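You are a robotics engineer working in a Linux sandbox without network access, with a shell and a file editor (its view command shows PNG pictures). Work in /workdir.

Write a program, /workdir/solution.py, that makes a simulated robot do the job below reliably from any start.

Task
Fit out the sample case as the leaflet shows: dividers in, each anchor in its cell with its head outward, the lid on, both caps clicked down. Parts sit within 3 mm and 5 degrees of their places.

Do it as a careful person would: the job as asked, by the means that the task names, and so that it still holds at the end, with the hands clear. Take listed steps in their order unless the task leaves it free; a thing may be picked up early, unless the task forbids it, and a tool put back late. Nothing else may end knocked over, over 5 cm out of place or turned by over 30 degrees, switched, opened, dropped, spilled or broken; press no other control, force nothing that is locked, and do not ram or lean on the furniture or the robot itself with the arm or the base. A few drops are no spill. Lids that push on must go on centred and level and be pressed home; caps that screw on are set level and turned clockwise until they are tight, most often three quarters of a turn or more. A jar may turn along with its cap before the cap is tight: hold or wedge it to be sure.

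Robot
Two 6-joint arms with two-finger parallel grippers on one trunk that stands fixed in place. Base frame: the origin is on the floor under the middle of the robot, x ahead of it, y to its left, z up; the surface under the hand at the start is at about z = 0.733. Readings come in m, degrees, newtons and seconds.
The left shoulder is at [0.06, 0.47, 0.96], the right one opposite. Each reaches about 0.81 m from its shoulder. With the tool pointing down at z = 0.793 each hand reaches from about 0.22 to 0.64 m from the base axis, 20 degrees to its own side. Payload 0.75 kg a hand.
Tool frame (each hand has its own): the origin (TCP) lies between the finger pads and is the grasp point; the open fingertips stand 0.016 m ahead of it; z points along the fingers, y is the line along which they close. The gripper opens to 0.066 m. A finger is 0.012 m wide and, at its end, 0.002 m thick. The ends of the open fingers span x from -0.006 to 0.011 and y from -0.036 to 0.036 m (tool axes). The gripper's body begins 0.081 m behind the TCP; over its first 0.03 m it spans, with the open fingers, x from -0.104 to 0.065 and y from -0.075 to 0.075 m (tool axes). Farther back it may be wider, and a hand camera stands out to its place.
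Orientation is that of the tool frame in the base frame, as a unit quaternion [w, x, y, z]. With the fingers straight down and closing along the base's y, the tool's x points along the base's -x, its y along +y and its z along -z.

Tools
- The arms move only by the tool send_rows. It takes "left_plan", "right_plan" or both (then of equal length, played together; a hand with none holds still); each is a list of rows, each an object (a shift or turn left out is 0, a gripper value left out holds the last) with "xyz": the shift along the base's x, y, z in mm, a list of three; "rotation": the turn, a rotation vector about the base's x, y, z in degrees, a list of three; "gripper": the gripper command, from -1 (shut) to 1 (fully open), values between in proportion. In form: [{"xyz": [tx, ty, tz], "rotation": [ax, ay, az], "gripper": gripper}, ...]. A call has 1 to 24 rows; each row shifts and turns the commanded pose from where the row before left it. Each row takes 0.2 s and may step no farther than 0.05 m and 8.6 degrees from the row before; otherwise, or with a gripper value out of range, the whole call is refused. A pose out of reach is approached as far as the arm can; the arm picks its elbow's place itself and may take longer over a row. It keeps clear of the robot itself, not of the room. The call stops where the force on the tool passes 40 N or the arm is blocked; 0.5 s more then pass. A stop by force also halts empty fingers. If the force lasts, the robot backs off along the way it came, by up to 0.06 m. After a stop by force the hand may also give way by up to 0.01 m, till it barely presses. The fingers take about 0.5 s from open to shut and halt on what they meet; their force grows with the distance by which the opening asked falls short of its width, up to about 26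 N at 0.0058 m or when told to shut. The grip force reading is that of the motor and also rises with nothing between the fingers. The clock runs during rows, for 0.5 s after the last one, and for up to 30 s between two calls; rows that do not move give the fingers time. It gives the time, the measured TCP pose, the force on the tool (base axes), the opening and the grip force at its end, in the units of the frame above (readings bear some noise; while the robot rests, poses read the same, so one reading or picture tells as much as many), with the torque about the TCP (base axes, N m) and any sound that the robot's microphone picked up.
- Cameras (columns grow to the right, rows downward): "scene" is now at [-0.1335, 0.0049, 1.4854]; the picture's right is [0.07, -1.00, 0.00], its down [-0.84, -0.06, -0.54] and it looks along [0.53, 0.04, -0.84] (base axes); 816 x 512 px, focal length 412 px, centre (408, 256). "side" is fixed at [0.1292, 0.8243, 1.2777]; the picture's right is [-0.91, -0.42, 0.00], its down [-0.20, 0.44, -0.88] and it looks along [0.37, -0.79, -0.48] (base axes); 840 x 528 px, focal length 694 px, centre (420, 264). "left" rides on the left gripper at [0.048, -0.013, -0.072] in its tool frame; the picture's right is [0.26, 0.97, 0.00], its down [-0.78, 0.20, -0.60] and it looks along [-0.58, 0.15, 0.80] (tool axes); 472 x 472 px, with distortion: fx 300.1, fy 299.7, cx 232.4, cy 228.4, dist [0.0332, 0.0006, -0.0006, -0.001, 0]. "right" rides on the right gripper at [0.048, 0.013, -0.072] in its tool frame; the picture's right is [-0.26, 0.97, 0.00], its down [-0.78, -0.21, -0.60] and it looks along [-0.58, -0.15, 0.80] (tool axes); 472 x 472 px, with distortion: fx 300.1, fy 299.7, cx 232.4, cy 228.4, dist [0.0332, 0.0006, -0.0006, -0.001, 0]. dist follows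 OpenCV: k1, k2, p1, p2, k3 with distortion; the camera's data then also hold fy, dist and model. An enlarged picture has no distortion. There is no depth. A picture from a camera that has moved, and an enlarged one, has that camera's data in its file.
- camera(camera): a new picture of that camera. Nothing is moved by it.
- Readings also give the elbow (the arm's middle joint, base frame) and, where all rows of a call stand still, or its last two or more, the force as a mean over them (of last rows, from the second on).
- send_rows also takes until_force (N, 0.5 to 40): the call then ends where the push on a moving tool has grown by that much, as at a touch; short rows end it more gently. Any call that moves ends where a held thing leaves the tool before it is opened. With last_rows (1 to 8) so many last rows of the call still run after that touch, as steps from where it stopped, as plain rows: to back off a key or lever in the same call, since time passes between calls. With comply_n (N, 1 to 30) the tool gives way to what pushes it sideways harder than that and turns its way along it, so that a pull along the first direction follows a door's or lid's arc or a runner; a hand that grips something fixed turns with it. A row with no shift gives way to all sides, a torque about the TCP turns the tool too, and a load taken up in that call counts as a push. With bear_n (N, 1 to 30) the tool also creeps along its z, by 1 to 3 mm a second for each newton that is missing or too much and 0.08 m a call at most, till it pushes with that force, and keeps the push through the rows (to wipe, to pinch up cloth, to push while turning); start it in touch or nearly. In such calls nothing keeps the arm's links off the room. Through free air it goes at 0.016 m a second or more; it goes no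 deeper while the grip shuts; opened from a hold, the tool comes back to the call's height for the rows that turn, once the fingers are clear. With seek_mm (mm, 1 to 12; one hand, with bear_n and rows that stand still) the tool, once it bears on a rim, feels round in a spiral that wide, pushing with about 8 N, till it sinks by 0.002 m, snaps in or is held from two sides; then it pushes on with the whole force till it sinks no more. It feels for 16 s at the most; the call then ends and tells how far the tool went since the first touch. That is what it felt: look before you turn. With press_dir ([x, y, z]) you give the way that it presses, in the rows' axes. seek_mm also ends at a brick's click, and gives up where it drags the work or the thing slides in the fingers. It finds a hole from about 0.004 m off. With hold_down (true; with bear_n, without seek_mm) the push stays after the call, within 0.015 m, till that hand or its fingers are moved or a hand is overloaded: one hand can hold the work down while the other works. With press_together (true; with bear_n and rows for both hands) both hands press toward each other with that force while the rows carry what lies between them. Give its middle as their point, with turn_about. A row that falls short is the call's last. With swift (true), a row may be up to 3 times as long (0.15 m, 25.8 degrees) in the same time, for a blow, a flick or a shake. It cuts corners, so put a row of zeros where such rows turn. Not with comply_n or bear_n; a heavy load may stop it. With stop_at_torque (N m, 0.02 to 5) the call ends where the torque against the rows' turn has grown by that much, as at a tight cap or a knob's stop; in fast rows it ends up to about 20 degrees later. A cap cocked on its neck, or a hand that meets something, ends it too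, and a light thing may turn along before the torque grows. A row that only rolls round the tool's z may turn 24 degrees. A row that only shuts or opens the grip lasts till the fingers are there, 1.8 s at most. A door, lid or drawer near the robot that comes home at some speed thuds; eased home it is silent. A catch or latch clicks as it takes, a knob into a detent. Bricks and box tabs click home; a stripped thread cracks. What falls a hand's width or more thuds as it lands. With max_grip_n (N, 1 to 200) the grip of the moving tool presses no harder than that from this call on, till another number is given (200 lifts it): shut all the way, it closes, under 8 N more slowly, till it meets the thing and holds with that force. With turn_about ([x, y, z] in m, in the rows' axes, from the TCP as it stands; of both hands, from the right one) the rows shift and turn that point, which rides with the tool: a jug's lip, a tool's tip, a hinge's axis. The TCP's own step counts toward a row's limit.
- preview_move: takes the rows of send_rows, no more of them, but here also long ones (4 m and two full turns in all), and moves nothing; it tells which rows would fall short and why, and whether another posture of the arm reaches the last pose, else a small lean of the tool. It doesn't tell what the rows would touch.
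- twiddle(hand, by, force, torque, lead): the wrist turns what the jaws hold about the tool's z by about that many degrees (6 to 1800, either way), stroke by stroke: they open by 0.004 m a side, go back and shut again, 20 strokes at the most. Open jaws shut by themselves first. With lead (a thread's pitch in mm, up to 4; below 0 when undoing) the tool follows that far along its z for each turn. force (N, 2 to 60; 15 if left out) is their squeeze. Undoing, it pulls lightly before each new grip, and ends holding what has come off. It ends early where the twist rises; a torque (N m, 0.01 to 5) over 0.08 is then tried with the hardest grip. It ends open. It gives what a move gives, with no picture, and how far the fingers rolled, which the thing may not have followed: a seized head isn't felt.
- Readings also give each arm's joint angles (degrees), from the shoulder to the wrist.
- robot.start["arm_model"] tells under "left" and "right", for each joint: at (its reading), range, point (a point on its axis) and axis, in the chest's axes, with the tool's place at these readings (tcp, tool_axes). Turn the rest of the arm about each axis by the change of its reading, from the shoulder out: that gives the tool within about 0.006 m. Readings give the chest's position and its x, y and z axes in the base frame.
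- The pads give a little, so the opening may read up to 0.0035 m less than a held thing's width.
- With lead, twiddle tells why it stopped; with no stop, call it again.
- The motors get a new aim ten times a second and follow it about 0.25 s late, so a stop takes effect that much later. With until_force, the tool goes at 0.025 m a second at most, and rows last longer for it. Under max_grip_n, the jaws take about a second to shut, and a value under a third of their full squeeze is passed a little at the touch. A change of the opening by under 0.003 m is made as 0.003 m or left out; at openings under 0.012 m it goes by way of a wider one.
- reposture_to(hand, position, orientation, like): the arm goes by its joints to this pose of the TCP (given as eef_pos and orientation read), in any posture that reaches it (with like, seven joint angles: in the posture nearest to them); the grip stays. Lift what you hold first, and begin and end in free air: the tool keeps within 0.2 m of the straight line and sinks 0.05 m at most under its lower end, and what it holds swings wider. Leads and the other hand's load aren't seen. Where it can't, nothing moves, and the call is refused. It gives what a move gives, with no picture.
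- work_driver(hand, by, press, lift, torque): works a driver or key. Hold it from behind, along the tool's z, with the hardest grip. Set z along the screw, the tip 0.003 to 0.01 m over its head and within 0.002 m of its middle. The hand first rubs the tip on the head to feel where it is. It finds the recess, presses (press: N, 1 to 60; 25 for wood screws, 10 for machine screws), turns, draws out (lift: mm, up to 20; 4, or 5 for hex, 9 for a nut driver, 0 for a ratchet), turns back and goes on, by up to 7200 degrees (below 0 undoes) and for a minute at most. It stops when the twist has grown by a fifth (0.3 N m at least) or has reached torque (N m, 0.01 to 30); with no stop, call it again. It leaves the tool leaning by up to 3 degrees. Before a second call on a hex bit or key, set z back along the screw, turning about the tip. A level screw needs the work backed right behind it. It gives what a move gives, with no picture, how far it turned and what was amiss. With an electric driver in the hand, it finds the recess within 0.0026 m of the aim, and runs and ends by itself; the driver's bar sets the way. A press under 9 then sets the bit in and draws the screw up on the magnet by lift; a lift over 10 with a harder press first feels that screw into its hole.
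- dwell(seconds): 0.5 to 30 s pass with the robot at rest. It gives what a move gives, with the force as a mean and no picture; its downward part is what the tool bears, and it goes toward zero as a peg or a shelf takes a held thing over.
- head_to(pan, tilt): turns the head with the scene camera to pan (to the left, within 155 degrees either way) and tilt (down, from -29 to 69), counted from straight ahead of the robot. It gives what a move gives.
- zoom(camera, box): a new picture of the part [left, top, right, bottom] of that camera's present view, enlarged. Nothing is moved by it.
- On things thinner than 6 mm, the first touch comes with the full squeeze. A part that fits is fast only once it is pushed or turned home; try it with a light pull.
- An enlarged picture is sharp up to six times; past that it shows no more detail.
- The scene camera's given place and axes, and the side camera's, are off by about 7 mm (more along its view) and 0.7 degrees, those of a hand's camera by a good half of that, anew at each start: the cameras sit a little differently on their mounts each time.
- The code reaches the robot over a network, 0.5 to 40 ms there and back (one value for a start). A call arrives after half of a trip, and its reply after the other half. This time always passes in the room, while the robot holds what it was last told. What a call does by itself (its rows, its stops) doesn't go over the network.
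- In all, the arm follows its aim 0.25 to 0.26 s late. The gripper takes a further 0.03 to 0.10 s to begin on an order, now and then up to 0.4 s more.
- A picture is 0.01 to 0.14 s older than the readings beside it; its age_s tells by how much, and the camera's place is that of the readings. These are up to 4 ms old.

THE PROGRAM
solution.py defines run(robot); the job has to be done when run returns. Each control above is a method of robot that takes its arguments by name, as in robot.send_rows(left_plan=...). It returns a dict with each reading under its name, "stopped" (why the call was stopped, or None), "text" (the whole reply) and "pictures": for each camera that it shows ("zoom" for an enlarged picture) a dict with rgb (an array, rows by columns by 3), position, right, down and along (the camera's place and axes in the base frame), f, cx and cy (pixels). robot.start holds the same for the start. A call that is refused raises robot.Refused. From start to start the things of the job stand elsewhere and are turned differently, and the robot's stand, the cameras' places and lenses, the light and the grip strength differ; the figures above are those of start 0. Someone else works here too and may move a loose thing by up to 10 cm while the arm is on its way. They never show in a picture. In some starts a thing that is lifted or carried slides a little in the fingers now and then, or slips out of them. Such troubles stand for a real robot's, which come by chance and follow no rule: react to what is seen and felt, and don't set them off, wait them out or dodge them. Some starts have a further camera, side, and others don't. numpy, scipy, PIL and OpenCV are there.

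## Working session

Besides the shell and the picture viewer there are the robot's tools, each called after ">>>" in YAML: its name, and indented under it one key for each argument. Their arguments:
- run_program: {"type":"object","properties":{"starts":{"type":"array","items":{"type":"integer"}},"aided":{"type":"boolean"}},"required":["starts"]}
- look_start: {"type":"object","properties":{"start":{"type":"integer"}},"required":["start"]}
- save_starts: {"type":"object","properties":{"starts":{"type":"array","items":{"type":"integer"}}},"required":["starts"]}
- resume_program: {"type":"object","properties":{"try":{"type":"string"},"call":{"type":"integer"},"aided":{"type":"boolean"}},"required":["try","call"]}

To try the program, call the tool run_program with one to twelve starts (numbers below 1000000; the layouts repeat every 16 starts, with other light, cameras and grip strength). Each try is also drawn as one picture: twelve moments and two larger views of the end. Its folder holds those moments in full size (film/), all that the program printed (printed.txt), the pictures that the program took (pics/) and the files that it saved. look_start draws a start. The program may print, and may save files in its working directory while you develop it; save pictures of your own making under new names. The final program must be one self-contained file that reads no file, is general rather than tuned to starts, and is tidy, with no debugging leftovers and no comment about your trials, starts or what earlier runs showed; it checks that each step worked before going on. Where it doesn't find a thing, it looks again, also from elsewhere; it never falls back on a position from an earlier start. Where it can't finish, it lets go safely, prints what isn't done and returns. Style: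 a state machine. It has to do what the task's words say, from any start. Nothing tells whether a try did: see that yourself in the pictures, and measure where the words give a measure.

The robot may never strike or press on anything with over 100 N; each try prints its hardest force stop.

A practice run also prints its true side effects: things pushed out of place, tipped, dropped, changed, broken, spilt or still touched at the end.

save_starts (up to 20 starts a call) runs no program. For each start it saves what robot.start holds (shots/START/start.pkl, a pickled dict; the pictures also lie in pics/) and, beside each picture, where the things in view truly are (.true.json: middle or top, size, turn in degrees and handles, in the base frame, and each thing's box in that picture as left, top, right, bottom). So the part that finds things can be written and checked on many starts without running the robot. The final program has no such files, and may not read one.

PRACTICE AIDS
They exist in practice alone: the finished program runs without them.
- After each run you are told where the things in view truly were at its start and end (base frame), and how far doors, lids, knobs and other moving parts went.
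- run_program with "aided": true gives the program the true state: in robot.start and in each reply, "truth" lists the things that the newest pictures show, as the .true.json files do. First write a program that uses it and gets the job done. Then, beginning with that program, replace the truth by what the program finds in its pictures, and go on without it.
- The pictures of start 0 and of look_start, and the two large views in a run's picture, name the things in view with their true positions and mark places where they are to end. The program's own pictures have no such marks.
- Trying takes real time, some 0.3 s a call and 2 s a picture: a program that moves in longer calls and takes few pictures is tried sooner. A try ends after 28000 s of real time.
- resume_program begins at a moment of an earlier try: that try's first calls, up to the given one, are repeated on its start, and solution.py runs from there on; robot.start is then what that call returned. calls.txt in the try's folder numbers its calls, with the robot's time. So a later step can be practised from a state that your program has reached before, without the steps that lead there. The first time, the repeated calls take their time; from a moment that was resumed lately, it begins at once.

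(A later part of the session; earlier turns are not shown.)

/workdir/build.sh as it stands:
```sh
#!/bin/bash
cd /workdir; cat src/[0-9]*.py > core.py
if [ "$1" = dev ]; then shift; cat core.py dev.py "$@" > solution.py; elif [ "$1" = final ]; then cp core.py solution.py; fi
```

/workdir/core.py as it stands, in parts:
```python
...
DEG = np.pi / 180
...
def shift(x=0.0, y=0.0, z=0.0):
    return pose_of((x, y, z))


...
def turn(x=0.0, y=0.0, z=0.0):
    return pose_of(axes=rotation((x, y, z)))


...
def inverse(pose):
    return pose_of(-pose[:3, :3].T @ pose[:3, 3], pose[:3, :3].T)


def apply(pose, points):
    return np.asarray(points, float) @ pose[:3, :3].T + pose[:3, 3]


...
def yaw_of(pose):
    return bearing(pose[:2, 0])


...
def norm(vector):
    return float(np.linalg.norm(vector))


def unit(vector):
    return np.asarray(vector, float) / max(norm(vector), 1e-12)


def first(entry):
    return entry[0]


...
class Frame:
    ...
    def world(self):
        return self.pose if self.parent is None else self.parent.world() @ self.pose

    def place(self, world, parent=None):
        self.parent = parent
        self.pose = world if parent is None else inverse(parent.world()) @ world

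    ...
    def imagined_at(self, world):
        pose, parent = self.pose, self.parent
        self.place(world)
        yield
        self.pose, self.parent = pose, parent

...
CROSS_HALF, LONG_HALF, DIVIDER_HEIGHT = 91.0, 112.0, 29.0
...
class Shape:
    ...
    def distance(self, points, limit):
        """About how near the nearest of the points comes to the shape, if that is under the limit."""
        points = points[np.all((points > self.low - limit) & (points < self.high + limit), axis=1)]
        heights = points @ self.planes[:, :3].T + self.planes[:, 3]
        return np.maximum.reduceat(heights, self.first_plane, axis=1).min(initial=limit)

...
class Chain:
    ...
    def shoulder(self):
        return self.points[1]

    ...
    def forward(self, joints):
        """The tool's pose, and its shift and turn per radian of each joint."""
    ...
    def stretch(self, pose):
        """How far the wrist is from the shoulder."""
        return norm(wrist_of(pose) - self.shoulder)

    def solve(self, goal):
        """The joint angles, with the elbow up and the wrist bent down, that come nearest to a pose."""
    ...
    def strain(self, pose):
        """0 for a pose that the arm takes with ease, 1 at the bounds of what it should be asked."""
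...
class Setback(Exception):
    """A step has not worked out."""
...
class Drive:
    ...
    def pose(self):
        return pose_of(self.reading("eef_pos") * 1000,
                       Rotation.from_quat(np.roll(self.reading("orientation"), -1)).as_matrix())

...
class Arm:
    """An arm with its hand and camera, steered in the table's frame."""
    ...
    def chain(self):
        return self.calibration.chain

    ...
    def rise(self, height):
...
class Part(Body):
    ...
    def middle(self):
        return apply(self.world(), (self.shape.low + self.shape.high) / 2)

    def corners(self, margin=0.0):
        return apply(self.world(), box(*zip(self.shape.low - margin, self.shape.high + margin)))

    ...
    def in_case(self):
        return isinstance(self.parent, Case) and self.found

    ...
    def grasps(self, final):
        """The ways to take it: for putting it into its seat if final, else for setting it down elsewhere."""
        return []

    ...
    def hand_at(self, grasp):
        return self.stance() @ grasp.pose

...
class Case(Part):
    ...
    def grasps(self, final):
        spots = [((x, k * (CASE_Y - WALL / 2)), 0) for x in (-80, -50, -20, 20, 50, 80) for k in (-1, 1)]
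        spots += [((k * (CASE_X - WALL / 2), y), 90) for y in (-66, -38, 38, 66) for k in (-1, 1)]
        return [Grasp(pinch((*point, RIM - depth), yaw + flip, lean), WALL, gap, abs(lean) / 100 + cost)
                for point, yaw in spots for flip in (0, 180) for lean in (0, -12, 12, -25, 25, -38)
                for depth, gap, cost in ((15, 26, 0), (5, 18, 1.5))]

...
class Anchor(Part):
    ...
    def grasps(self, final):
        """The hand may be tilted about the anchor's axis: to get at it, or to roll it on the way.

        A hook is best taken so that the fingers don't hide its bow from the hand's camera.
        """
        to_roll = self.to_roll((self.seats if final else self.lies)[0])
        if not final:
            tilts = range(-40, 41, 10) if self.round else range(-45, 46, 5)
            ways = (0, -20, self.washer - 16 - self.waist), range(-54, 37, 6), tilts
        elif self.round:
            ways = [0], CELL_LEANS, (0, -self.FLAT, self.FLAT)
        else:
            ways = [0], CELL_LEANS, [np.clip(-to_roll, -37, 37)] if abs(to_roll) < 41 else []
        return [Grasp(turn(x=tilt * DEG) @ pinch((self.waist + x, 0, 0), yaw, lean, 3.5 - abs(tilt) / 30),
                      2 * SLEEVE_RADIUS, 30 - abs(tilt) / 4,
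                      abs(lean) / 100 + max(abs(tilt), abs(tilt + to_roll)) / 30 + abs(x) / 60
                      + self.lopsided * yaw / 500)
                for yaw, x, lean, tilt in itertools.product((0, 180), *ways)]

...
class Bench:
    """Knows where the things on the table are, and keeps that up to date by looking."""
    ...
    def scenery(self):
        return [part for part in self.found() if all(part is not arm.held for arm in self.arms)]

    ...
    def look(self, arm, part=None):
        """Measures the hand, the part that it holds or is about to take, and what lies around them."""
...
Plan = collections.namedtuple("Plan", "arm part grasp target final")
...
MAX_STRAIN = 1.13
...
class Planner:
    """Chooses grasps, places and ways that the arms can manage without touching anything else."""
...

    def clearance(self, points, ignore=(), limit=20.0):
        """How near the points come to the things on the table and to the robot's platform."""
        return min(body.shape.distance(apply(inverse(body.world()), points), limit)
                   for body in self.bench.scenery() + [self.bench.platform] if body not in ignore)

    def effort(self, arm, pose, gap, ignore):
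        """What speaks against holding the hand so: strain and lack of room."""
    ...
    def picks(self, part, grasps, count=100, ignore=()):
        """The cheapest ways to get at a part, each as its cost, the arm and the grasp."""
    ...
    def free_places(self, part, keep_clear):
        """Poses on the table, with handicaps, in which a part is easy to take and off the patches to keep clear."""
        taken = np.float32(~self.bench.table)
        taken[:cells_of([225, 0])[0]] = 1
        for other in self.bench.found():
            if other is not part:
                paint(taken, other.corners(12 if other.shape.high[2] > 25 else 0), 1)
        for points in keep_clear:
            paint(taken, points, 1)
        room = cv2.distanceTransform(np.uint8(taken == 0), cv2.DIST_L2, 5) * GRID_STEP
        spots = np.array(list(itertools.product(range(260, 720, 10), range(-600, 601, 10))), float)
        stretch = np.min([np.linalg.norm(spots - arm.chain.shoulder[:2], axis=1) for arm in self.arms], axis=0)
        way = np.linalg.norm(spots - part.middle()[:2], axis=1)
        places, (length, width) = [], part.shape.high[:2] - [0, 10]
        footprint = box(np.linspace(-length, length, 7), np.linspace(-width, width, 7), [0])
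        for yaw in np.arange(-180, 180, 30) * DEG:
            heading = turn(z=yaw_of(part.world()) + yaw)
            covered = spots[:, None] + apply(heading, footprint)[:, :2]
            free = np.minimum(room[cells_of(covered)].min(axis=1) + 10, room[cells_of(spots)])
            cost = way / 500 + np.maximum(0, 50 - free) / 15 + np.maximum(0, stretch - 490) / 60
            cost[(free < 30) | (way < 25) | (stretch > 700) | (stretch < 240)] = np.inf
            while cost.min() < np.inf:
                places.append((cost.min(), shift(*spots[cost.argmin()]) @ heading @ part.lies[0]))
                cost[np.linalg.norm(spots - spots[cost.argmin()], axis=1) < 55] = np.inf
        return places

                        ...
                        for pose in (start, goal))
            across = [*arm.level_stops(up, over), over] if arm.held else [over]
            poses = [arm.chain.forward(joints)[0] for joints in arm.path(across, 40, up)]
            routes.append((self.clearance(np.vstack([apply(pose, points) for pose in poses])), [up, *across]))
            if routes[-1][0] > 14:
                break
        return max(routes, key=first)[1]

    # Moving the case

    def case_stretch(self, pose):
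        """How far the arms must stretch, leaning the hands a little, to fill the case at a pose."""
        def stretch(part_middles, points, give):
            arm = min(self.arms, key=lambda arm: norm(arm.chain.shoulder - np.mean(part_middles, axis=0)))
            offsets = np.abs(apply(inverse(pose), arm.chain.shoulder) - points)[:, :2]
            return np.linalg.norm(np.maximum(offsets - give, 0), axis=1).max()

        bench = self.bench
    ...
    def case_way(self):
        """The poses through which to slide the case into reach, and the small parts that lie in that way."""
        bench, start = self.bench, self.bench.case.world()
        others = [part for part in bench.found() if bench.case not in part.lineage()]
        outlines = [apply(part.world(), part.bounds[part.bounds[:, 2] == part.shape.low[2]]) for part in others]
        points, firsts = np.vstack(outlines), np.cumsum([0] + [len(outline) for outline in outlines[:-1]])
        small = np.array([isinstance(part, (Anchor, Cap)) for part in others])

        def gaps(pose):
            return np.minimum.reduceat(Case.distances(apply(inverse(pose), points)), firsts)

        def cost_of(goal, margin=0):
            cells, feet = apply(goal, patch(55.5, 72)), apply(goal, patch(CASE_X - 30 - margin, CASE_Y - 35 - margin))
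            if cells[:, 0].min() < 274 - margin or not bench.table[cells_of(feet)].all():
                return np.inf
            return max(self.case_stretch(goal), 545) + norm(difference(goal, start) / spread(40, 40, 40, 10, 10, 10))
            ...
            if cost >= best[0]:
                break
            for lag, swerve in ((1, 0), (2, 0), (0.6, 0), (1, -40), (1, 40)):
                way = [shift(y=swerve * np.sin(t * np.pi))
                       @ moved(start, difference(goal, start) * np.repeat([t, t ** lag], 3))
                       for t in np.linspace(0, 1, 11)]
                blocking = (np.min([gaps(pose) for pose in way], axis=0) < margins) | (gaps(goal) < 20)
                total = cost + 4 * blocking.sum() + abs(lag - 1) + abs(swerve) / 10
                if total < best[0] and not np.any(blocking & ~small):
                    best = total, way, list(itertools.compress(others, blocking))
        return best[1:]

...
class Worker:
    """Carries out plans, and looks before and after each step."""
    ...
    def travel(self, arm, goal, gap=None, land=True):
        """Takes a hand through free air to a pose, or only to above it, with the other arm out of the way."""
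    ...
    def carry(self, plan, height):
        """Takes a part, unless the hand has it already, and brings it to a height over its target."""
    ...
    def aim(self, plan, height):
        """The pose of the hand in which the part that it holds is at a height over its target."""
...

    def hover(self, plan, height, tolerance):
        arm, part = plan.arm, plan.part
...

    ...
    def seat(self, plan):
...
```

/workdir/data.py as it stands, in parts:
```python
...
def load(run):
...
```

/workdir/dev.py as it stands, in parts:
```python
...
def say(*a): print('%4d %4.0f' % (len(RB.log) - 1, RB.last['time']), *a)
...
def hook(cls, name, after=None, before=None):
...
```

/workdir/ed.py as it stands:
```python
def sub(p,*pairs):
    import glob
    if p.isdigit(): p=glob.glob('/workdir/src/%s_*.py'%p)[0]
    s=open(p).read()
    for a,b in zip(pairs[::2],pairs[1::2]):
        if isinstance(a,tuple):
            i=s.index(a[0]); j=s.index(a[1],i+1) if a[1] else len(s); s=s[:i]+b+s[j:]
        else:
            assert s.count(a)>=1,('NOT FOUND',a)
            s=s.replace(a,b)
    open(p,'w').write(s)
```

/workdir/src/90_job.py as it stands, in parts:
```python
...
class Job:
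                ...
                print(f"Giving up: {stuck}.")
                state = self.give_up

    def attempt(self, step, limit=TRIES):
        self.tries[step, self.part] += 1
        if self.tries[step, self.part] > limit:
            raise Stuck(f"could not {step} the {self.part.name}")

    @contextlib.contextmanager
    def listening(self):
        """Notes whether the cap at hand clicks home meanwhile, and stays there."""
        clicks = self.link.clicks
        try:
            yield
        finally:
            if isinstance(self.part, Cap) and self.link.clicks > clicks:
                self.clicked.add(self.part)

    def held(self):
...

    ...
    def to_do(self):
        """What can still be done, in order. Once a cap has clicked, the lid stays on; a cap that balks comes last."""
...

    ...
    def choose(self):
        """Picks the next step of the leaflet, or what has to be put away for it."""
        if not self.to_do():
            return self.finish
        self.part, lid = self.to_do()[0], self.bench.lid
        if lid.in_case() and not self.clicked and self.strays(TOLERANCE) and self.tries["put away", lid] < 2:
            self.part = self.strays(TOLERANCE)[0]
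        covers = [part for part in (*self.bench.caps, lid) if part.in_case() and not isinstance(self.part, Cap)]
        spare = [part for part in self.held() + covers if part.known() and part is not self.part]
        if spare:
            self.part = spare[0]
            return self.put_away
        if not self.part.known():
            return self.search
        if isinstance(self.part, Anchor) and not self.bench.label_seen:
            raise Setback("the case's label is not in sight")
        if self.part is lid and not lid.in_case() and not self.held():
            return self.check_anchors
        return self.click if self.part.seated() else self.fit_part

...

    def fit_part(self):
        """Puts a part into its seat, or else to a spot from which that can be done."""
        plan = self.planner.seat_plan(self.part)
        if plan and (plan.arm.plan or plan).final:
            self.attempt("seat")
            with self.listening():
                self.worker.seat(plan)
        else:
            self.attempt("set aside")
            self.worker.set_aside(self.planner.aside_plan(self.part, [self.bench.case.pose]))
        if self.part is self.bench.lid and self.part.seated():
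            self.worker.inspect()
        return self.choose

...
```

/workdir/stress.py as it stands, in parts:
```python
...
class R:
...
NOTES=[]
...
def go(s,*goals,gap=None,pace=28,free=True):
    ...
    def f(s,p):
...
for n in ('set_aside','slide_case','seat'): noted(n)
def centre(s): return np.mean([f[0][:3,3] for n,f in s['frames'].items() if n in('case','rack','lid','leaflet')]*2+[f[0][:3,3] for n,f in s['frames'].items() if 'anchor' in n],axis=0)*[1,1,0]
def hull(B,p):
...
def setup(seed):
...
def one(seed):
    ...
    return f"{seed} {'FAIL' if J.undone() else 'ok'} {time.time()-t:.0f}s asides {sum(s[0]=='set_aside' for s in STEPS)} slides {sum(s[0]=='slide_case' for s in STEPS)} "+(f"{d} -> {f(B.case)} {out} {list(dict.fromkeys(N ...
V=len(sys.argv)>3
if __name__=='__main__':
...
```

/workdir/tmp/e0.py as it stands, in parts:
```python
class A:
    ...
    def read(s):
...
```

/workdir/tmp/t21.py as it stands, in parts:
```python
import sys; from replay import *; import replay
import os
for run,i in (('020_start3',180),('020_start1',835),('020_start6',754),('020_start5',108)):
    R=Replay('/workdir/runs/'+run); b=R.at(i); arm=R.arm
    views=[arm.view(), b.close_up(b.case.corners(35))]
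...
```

```bash
cd /workdir && cat > tmp/t89.py <<'E'
import sys; sys.argv=sys.argv[:2]; sys.path.insert(0,'/workdir')
import stress
from stress import *
real=Arm.go
def go2(s,*goals,**k):
    path=s.path(goals,k.get('pace',28)); st=[s.chain.strain(s.chain.forward(q)[0]) for q in path]
    if max(st)>1.5:
        print(stress.STEPS[-1],len(goals),bool(s.held),[g[:3,3].round().tolist() for g in goals]); i=int(np.argmax(st))
        for j in sorted({0,i,len(path)-1}): print('   ',j,path[j]/DEG,'%.2f'%st[j],'%.0f'%s.chain.stretch(s.chain.forward(path[j])[0]))
    real(s,*goals,**k)
Arm.go=go2
for seed in sys.argv[1].split(','): print(one(int(seed)))
E
./py tmp/t89.py 54,34 | cut -c1-200; grep -c . tmp/stress1.txt; ./py - <<'E'
import pickle
log=pickle.load(open('runs/058_start182/log.pkl','rb'))
for i in (692,693,694): print(log[i][2]['left_joint angles'],log[i][2]['text'][:330] if i==693 else '')
E
```

```text
54 ok 46s asides 4 slides 1 case 451,111,-91 rack 353,-247,-92 lid 558,-237,94 -> 352,39,-91 ["('seat', 'silver hook anchor', 'l', [510.0, 371.0]) 2 False ", '    0 [ -0.  47.  70.  24.  88. 102.] 0.1
34 ok 45s asides 4 slides 1 case 442,115,-174 rack 332,-249,-61 lid 569,-319,70 -> 353,29,95 ["('slide_case', 'case', 'l', [443.0, 115.0]) 1 False [[372.0,", '    0 [  44.   31.  105.   -0.   43. -165
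34
[38.3, 29.6, 0.0, 113.6, -58.6, 23.5, -164.9] 
[38.3, 22.2, 0.0, 113.5, -49.4, 28.2, -175.5] time: 938.8
left_eef_pos: [0.4633, 0.2431, 0.8316]
left_orientation: [-0.184, 0.764, -0.583, 0.209]
left_force: [2.9, -1.0, -6.3]
left_wrist_torque: [-0.11, 0.05, -0.05]
left_finger_gap: 0.0132
left_finger_force: 33.0
left_joint angles: [38.3, 22.2, 0.0, 113.5, -49.4, 28.2, -175.5]
left_elbow: [0.1921, 0.3658, 1.2149]
left hand 
[22.4, 2.1, 0.0, 108.7, -15.3, 77.0, -124.1] 
```

```bash
cd /workdir && cat > tmp/e1.py <<'E'
from ed import sub
sub('60','''        return path[1:]
''','''        return np.clip(path[1:], -MAX_JOINT_ANGLE, MAX_JOINT_ANGLE)
''')
sub('50','''WRIST_BEHIND = 200.0
''','''MAX_JOINT_ANGLE = 172 * DEG
WRIST_BEHIND = 200.0
''')
E
PYTHONPATH=. ./py tmp/e1.py; grep -n "\.path(" src/*.py; sleep 500; wc -l tmp/stress1.txt
```

```text
src/60_arm.py:188:        path = self.path(goals, pace)
src/85_plans.py:184:            poses = [arm.chain.forward(joints)[0] for joints in arm.path(across, 40, up)]
70 tmp/stress1.txt
```

```bash
cd /workdir && for i in $(seq 57); do pgrep -f stress.py >/dev/null || break; sleep 10; done; grep -v "strain" tmp/stress1.txt | cut -c1-330 | awk 'NF>8'; grep "FAIL\|Setback\|route" tmp/stress1.txt | grep strain | cut -c1-330; wc -l tmp/stress1.txt
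```

```text
68 FAIL 22s asides 6 slides 1 case 532,17,-90 rack 434,-337,-86 lid 729,-350,142 -> 369,39,-90 ['Setback: no hand reaches the first cap.', 'Giving up: could not set aside the first cap.'] []
83 FAIL 18s asides 6 slides 1 case 615,-10,-99 rack 431,-291,-84 lid 686,-351,10 -> 385,39,-89 ['Setback: no hand reaches the second cap.', 'Giving up: could not set aside the second cap.'] []
89 FAIL 31s asides 7 slides 1 case 577,-83,-86 rack 430,-444,-94 lid 677,-462,166 -> 369,39,-96 ['Setback: no hand reaches the silver stud anchor.', 'Giving up: could not set aside the silver stud anchor.'] []
108 FAIL 49s asides 5 slides 1 case 557,31,-108 rack 468,-337,-44 lid 709,-335,88 -> 369,29,-88 ['Setback: no hand reaches the silver stud anchor.', 'Giving up: could not set aside the silver stud anchor.'] []
99 tmp/stress1.txt
```

```bash
cd /workdir && cat > tmp/t90.py <<'E'
import sys; sys.argv=sys.argv[:2]; sys.path.insert(0,'/workdir')
import stress
from stress import *
ims=[]
for seed,name in ((68,'first cap'),(83,'second cap'),(89,'silver stud anchor'),(108,'silver stud anchor')):
    J=setup(seed); B=J.bench; p=next(q for q in B.parts if q.name==name)
    print(seed,name,p.middle(),round(yaw_of(p.pose)/DEG),'dist',[norm((a.chain.shoulder-p.middle())[:2]).round() for a in J.arms],'leaflet',B.leaflet.pose[:2,3],'reachable grasps',sum(a.chain.strain(p.hand_at(g))<MAX_STRAIN for a in J.arms for g in p.grasps(False)))
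print(B.leaflet.shape.low,B.leaflet.shape.high)
for s in L:
    d=[(min(norm(f[0][:2,3]-[60,k*470]) for k in(-1,1)),n) for n,f in s['frames'].items() if 'anchor' in n or 'cap' in n or n=='lid']
    print(s['n'],[(round(a),b) for a,b in sorted(d)[-2:]])
E
./py tmp/t90.py x; tail -1 tmp/stress1.txt | cut -c1-200; awk '{print $3+0}' tmp/stress1.txt | sort -n | tail -5;  awk '{print $5}' tmp/stress1.txt | sort -n | uniq -c
```

```text
129 FAIL 46s asides 6 slides 1 case 549,-88,-86 rack 446,-406,-103 lid 699,-465,75 -> 368,40,-96 ['Setback: no hand reaches the silver stud anchor.', 'Giving up: could not set aside the silver stud an
76
78
86
88
105
     10 3
     21 4
     35 5
     24 6
     10 7Traceback (most recent call last):
  File "/workdir/tmp/t90.py", line 7, in <module>
    print(seed,name,p.middle(),round(yaw_of(p.pose)/DEG),'dist',[norm((a.chain.shoulder-p.middle())[:2]).round() for a in J.arms],'leaflet',B.leaflet.pose[:2,3],'reachable grasps',sum(a.chain.strain(p.hand_at(g))<MAX_STRAIN for a in J.arms for g in p.grasps(False)))
                                                                 ^^^^^^^^^^^^^^^^^^^^^^^^^^^^^^^^^^^^^^^^^^^^^
AttributeError: 'float' object has no attribute 'round'
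```

```bash
cd /workdir && sed -i 's/norm((a.chain.shoulder-p.middle())\[:2\]).round()/round(norm((a.chain.shoulder-p.middle())[:2]))/; s/(108,.silver stud anchor.)/&,(129,"silver stud anchor")/' tmp/t90.py && ./py tmp/t90.py x
```

```text
68 first cap [733. -36.   9.] 10 dist [842, 801] leaflet [823.  19.] reachable grasps 0
83 second cap [732. 139.   9.] -18 dist [750, 907] leaflet [797.  88.] reachable grasps 0
89 silver stud anchor [716.  21.  10.] 104 dist [794, 819] leaflet [762. -64.] reachable grasps 0
108 silver stud anchor [720. 131.  10.] 88 dist [742, 892] leaflet [772.  34.] reachable grasps 0
129 silver stud anchor [693.  13.  10.] 103 dist [780, 796] leaflet [742. -32.] reachable grasps 0
[   0. -212.   -2.] [164. 212. 258.]
208 [(692, 'gold dome anchor'), (713, 'first cap')]
207 [(606, 'lid'), (634, 'second cap')]
206 [(654, 'silver stud anchor'), (712, 'first cap')]
205 [(617, 'silver stud anchor'), (675, 'gold dome anchor')]
204 [(521, 'silver hook anchor'), (544, 'silver stud anchor')]
202 [(653, 'gold dome anchor'), (725, 'second cap')]
201 [(603, 'gold dome anchor'), (657, 'first cap')]
199 [(623, 'gold dome anchor'), (636, 'silver stud anchor')]
196 [(662, 'silver stud anchor'), (686, 'gold dome anchor')]
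194 [(685, 'silver stud anchor'), (723, 'gold countersunk anchor')]
193 [(608, 'silver stud anchor'), (636, 'gold dome anchor')]
188 [(549, 'silver stud anchor'), (562, 'lid')]
187 [(667, 'silver stud anchor'), (687, 'gold dome anchor')]
185 [(651, 'gold dome anchor'), (678, 'first cap')]
184 [(535, 'lid'), (563, 'silver stud anchor')]
182 [(553, 'silver stud anchor'), (553, 'gold dome anchor')]
181 [(534, 'gold dome anchor'), (574, 'silver stud anchor')]
179 [(590, 'silver stud anchor'), (639, 'gold dome anchor')]
168 [(535, 'second cap'), (591, 'silver stud anchor')]
166 [(527, 'gold dome anchor'), (539, 'lid')]
```

```bash
cd /workdir && ./build.sh && cat > tmp/t91.py <<'E'
import sys; sys.argv=sys.argv[:2]; sys.path.insert(0,'/workdir')
import stress
from stress import *
J=setup(0); B=J.bench; P=J.planner; a=J.arms[0]
for q in B.parts: q.found=False
for name,yaws in (('first cap',[0]),('silver stud anchor',range(-30,150,20)),('silver hook anchor',range(-30,150,30)),('lid',range(-30,150,30))):
    p=next(q for q in B.parts if q.name==name); p.found=True
    for yaw in yaws:
        for d in range(790,600,-10):
            p.place(shift(60+d*np.cos(-30*DEG),470+d*np.sin(-30*DEG))@turn(z=yaw*DEG)@p.lies[0])
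            r=P.picks(p,p.grasps(False),1)
            if r:
                h=p.hand_at(r[0][2]); print(name,'rel',yaw+30,'d',d,'q',a.chain.solve(h)/DEG,'lean %.0f'%(np.arccos(-h[2,2])/DEG),'str %.0f'%a.chain.stretch(h)); break
    p.found=False
E
time ./py tmp/t91.py x
```

```text
Traceback (most recent call last):
  File "/workdir/tmp/t91.py", line 11, in <module>
    r=P.picks(p,p.grasps(False),1)
  File "/workdir/core.py", line 1871, in picks
    + self.effort(arm, part.hand_at(grasp), grasp.gap, [part, *ignore]))
      ~~~~~~~~~~~^^^^^^^^^^^^^^^^^^^^^^^^^^^^^^^^^^^^^^^^^^^^^^^^^^^^^^
  File "/workdir/core.py", line 1857, in effort
    room = min(self.clearance(points, [*ignore, platform]), points[:len(self.palm), 2].min(),
               ~~~~~~~~~~~~~~^^^^^^^^^^^^^^^^^^^^^^^^^^^^^
  File "/workdir/core.py", line 1848, in clearance
    return min(body.shape.distance(apply(inverse(body.world()), points), limit)
ValueError: min() iterable argument is empty

real	0m1.258s
user	0m0.904s
sys	0m0.092s
```

```bash
cd /workdir && cat > tmp/e1.py <<'E'
from ed import sub
sub('85','''        return min(body.shape.distance(apply(inverse(body.world()), points), limit)
                   for body in self.bench.scenery() + [self.bench.platform] if body not in ignore)''','''        return min((body.shape.distance(apply(inverse(body.world()), points), limit)
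                    for body in self.bench.scenery() + [self.bench.platform] if body not in ignore), default=limit)''')
E
PYTHONPATH=. ./py tmp/e1.py; ./build.sh; time ./py tmp/t91.py x
```

```text
first cap rel 30 d 730 q [30. 68. 48.  0. 14. -0.] lean 50 str 575
silver stud anchor rel 0 d 750 q [ 33.  69.  49. -39.  14.  32.] lean 52 str 574
silver stud anchor rel 20 d 750 q [31. 69. 46. -2. 16. 30.] lean 49 str 578
silver stud anchor rel 40 d 740 q [ 33.  68.  48. -26.  17.  74.] lean 49 str 574
silver stud anchor rel 60 d 740 q [ 33.  69.  45. -23.  20.  89.] lean 48 str 580
silver stud anchor rel 80 d 720 q [ 31.  69.  43.  -7.  27. -93.] lean 41 str 582
silver stud anchor rel 100 d 720 q [ 31.  69.  41.  -7.  30. 102.] lean 40 str 585
silver stud anchor rel 120 d 730 q [ 28.  68.  46.   7.  23. 102.] lean 44 str 578
silver stud anchor rel 140 d 740 q [ 25.  69.  47.  47.  21. -97.] lean 51 str 577
silver stud anchor rel 160 d 740 q [ 26.  68.  48.  44.  18. -66.] lean 51 str 574
silver hook anchor rel 0 d 760 q [ 34.  69.  50. -58.  15.  48.] lean 54 str 572
silver hook anchor rel 30 d 760 q [ 33.  69.  47. -33.  14.  70.] lean 52 str 576
silver hook anchor rel 60 d 740 q [  31.   69.   44.    9.   24. -123.] lean 43 str 581
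silver hook anchor rel 90 d 730 q [ 30.  70.  43.   6.  23. -99.] lean 45 str 583
silver hook anchor rel 120 d 730 q [ 30.  69.  45.  -4.  18. 112.] lean 47 str 579
silver hook anchor rel 150 d 730 q [ 29.  69.  45.  14.  15. -57.] lean 50 str 579
lid rel 0 d 730 q [30. 69. 45.  0. 18. -0.] lean 48 str 579
lid rel 30 d 700 q [ 38.  67.  48. -52.  35.  73.] lean 48 str 575
lid rel 60 d 700 q [ 22.  67.  48.  52.  35. -73.] lean 48 str 575
lid rel 90 d 730 q [30. 69. 45.  0. 18. -0.] lean 48 str 579
lid rel 120 d 700 q [ 38.  67.  48. -52.  35.  73.] lean 48 str 575
lid rel 150 d 700 q [ 22.  67.  48.  52.  35. -73.] lean 48 str 575
real	0m14.523s
user	0m13.363s
sys	0m0.073s
```

```bash
cd /workdir && cat > tmp/e1.py <<'E'
from ed import sub
sub('85','''    def clearance(self, points''','''    def remoteness(self, points):
        """The level distances of points from the nearer shoulder."""
        return np.min([np.linalg.norm(points[..., :2] - arm.chain.shoulder[:2], axis=-1) for arm in self.arms], axis=0)

    def clearance(self, points''',
'''        stretch = np.min([np.linalg.norm(spots - arm.chain.shoulder[:2], axis=1) for arm in self.arms], axis=0)
        way = np.linalg.norm(spots - part.middle()[:2], axis=1)
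''','''        stretch, way = self.remoteness(spots), np.linalg.norm(spots - part.middle()[:2], axis=1)
''',
'''    # Moving the case
''','''    # Raking in what lies too far away

    def beyond_reach(self, part):
        """Whether a small part lies where no hand gets to it with a few mm to spare."""
        small = self.bench.anchors + self.bench.caps
        if part not in small or not part.found or self.remoteness(part.middle()) < 690:
            return False
        with part.imagined_at(shift(x=4) @ part.world()):
            return not self.picks(part, part.grasps(False), 1, small)

    def strokes(self, part, divider):
        """The ways, each given as poses, along which the end of a divider can sweep a part nearer, the best first."""
        strokes = []
        for heading, length, end in itertools.product(range(0, 360, 10), (50, 90), (-1, 1)):
            frame = shift(*part.middle()[:2]) @ turn(z=heading * DEG)
            back = apply(inverse(frame), part.corners())[:, 1].min()
            way = [frame @ shift(end * (LONG_HALF - 26), back + y, 6) for y in np.linspace(-10, length, 5)]
            landing = shift(*frame[:3, 1] * length) @ part.world()
            gain = self.remoteness(part.middle()) - self.remoteness(landing[:3, 3])
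            swept = np.vstack([apply(pose, divider.bounds) for pose in way] + [apply(landing, part.bounds)])
            if gain > 15 and self.clearance(swept, [part]) > 6:
                strokes.append((-gain, way))
        return [[pose @ symmetry for pose in way]
                for _, way in sorted(strokes, key=first) for symmetry in divider.symmetries]

    def rake_plan(self, part):
        """A way to borrow a long divider from its seat, and the stroke with which it then sweeps a part nearer."""
        plans = [Plan(arm, divider, grasp, next(filter(divider.sits_in, divider.seats)), True)
                 for divider in self.bench.dividers[1:] for _, arm, grasp in self.picks(divider, divider.grasps(True))]
        for way in self.strokes(part, self.bench.dividers[1]):
            for plan in sorted(plans, key=lambda plan: plan.grasp.cost):
                if all(self.effort(plan.arm, pose @ plan.grasp.pose, 3, [part]) < 1.5 for pose in way[::2]):
                    return plan, way
        raise Setback(f"the {part.name} can't be raked in")

    # Moving the case
''',
'''        small = np.array([isinstance(part, (Anchor, Cap)) for part in others])
''','''        movable = np.array([isinstance(part, (Anchor, Cap)) and not self.beyond_reach(part) for part in others])
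''','blocking & ~small','blocking & ~movable')
sub('88','''    @contextlib.contextmanager
    def touching(''','''    def rake(self, plan, way):
        """Takes a divider out of its seat and sweeps it along a way just over the table. The hand keeps it."""
        arm, steps = plan.arm, [plan._replace(target=pose, final=False) for pose in way]
        self.carry(plan, plan.part.entry + 12)
        self.travel(arm, self.aim(steps[0], 28))
        self.hover(steps[0], 24, (4, 4))
        for step in steps:
            arm.go(self.aim(step, 0), pace=4)
            self.bench.look(arm, plan.part)
        arm.go(self.aim(steps[-2], 0), pace=4)
        arm.rise(40)

    @contextlib.contextmanager
    def touching(''')
sub('90','''        if isinstance(self.part, Anchor) and not self.bench.label_seen:''','''        remote = [part for part in self.to_do() if self.tries["rake in", part] < 4 and self.planner.beyond_reach(part)]
        if remote and isinstance(self.part, (Anchor, Lid)) and not self.held() and not lid.in_case():
            self.part = remote[0]
            return self.rake_in
        if isinstance(self.part, Anchor) and not self.bench.label_seen:''',
'''    def fit_part(self):''','''    def rake_in(self):
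        """Sweeps a part that no hand reaches nearer with a long divider, which is then the next thing to seat."""
        self.attempt("rake in")
        self.worker.rake(*self.planner.rake_plan(self.part))
        self.part.found = False
        return self.survey

    def fit_part(self):''')
sub('70','tilts = range(-40, 41, 10) if self.round else range(-45, 46, 5)','tilts = (-45, *range(-40, 41, 10), 45) if self.round else range(-45, 46, 5)')
E
PYTHONPATH=. ./py tmp/e1.py; ./build.sh; cat >> tmp/e2.py <<'E'
E
./py - <<'E'
s=open('stress.py').read()
s=s.replace("def centre(s):","""_rake=Worker.rake
def rake(s,p,way):
    q=J.part; d=(way[-1][:3,3]-way[0][:3,3]); d-=unit(d)*9; a=s.planner.remoteness(q.middle()); _rake(s,p,way); q.pose=shift(*d)@q.pose
    NOTES.append(f'RAKE {q.name} {p.arm.side} {a:.0f}->{s.planner.remoteness(q.middle()):.0f} {d[:2]} grasp {p.grasp.pose[:3,3]} cost {p.grasp.cost:.1f}')
Worker.rake=rake
def survey(s):
    for p in s.parts: p.found=True
Bench.survey=survey
def centre(s):""")
open('stress.py','w').write(s)
E
time ./py stress.py 68,83,89,108,129,0 0
```

```text
68 ok 42s asides 6 slides 1 case 532,17,-90 rack 434,-337,-86 lid 729,-350,142 -> 369,39,-90 [] ['RAKE first cap right 801->753 [-58.  70.] grasp [42.  0. 32.] cost 0.9', 'RAKE first cap right 753->663 [-70.  58.] grasp [42.  0. 32.] cost 0.9']
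83 FAIL 39s asides 6 slides 1 case 615,-10,-99 rack 431,-291,-84 lid 686,-351,10 -> 385,39,-89 ["Setback: the second cap can't be raked in.", 'Setback: no hand reaches the second cap.', 'Giving up: could not set aside the second cap.'] []
89 ok 46s asides 7 slides 1 case 577,-83,-86 rack 430,-444,-94 lid 677,-462,166 -> 369,39,-96 [] ['RAKE silver stud anchor left 794->745 [-31. -86.] grasp [-42.  -0.  32.] cost 0.9', 'RAKE silver stud anchor left 745->696 [-33. -39.] grasp [-42.  -0.  36.] cost 1.5']
108 ok 66s asides 7 slides 1 case 557,31,-108 rack 468,-337,-44 lid 709,-335,88 -> 369,29,-88 [] ['RAKE silver stud anchor left 742->720 [ 0. 51.] grasp [-42.  -0.  32.] cost 0.9']
129 ok 67s asides 7 slides 1 case 549,-88,-86 rack 446,-406,-103 lid 699,-465,75 -> 368,40,-96 [] ['RAKE silver stud anchor left 780->759 [ -9. -50.] grasp [-42.  -0.  32.] cost 0.9', 'RAKE silver stud anchor left 759->678 [-46. -79.] grasp [-42.  -0.  32.] cost 0.9']
0 ok 33s asides 6 slides 1 
real	2m32.960s
user	4m45.971s
sys	0m0.396s
```

```bash
cd /workdir && cat > tmp/e1.py <<'E'
from ed import sub
sub('85','''        raise Setback(f"the {part.name} can't be raked in")
''','''        return None
''','''        """A way to borrow a long divider from its seat, and the stroke with which it then sweeps a part nearer."""
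''','''        """A way to borrow a long divider from its seat and the stroke with which it sweeps a part nearer, or None."""
''')
sub('90','''        remote = [part for part in self.to_do() if self.tries["rake in", part] < 4 and self.planner.beyond_reach(part)]
        if remote and isinstance(self.part, (Anchor, Lid)) and not self.held() and not lid.in_case():
            self.part = remote[0]
            return self.rake_in
''','''        if isinstance(self.part, (Anchor, Lid)) and not self.held() and not lid.in_case():
            for part in filter(self.planner.beyond_reach, self.to_do()):
                if self.tries["rake in", part] < 4 and self.planner.rake_plan(part):
                    self.part = part
                    return self.rake_in
''')
E
PYTHONPATH=. ./py tmp/e1.py; ./build.sh; cat > tmp/x9.py <<'E'

Planner.beyond_reach=lambda s,p: isinstance(p,(Anchor,Cap)) and p.found and p.parent is None and s.remoteness(p.middle())>683
hook(Worker,'rake',before=lambda s,p,w:say('RAKE',J.part.name,J.part.middle().round(),p.arm.side,p.part.name,p.grasp.pose[:3,3].round(),w[0][:3,3].round(),w[-1][:3,3].round()))
E
./py - <<'E'
s=open('stress.py').read()
s=s.replace("V=len(sys.argv)>3","import os\nif os.environ.get('NEAR'): Planner.beyond_reach=lambda s,p: isinstance(p,(Anchor,Cap)) and p.found and p.parent is None and s.remoteness(p.middle())>683\nV=len(sys.argv)>3")
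open('stress.py','w').write(s)
E
./py stress.py 83, 0 & NEAR=1 ./py stress.py 0,2,5,9 0; wait
```

```text
83 ok 54s asides 7 slides 1 case 615,-10,-99 rack 431,-291,-84 lid 686,-351,10 -> 385,39,-89 [] ['RAKE second cap left 750->729 [ 0. 51.] grasp [-22.  -0.  32.] cost 0.7']
0 ok 58s asides 5 slides 1 case 491,-59,-91 rack 354,-340,-107 lid 649,-442,169 -> 352,39,-91 [] ['RAKE gold dome anchor left 692->662 [-44. -26.] grasp [19.  0. 32.] cost 0.5', 'RAKE first cap right 713->623 [-79.  46.] grasp [-22.  -0.  32.] cost 0.7']
2 ok 62s asides 5 slides 1 case 446,12,-93 rack 315,-270,-90 lid 502,-290,91 -> 352,29,-83 [] ['RAKE first cap left 712->622 [-79. -45.] grasp [-19.  -0.  32.] cost 0.5']
5 ok 27s asides 4 slides 1 case 481,14,83 rack 307,-309,-83 lid 522,-294,76 -> 352,29,93 [] ['RAKE second cap left 725->674 [-39. -33.] grasp [37.  0. 32.] cost 0.6']
9 ok 55s asides 6 slides 1 case 570,-120,-168 rack 371,-400,-104 lid 564,-430,87 -> 369,39,-98 [] ['RAKE silver stud anchor left 685->631 [-86. -31.] grasp [19.  0. 32.] cost 0.5']
```

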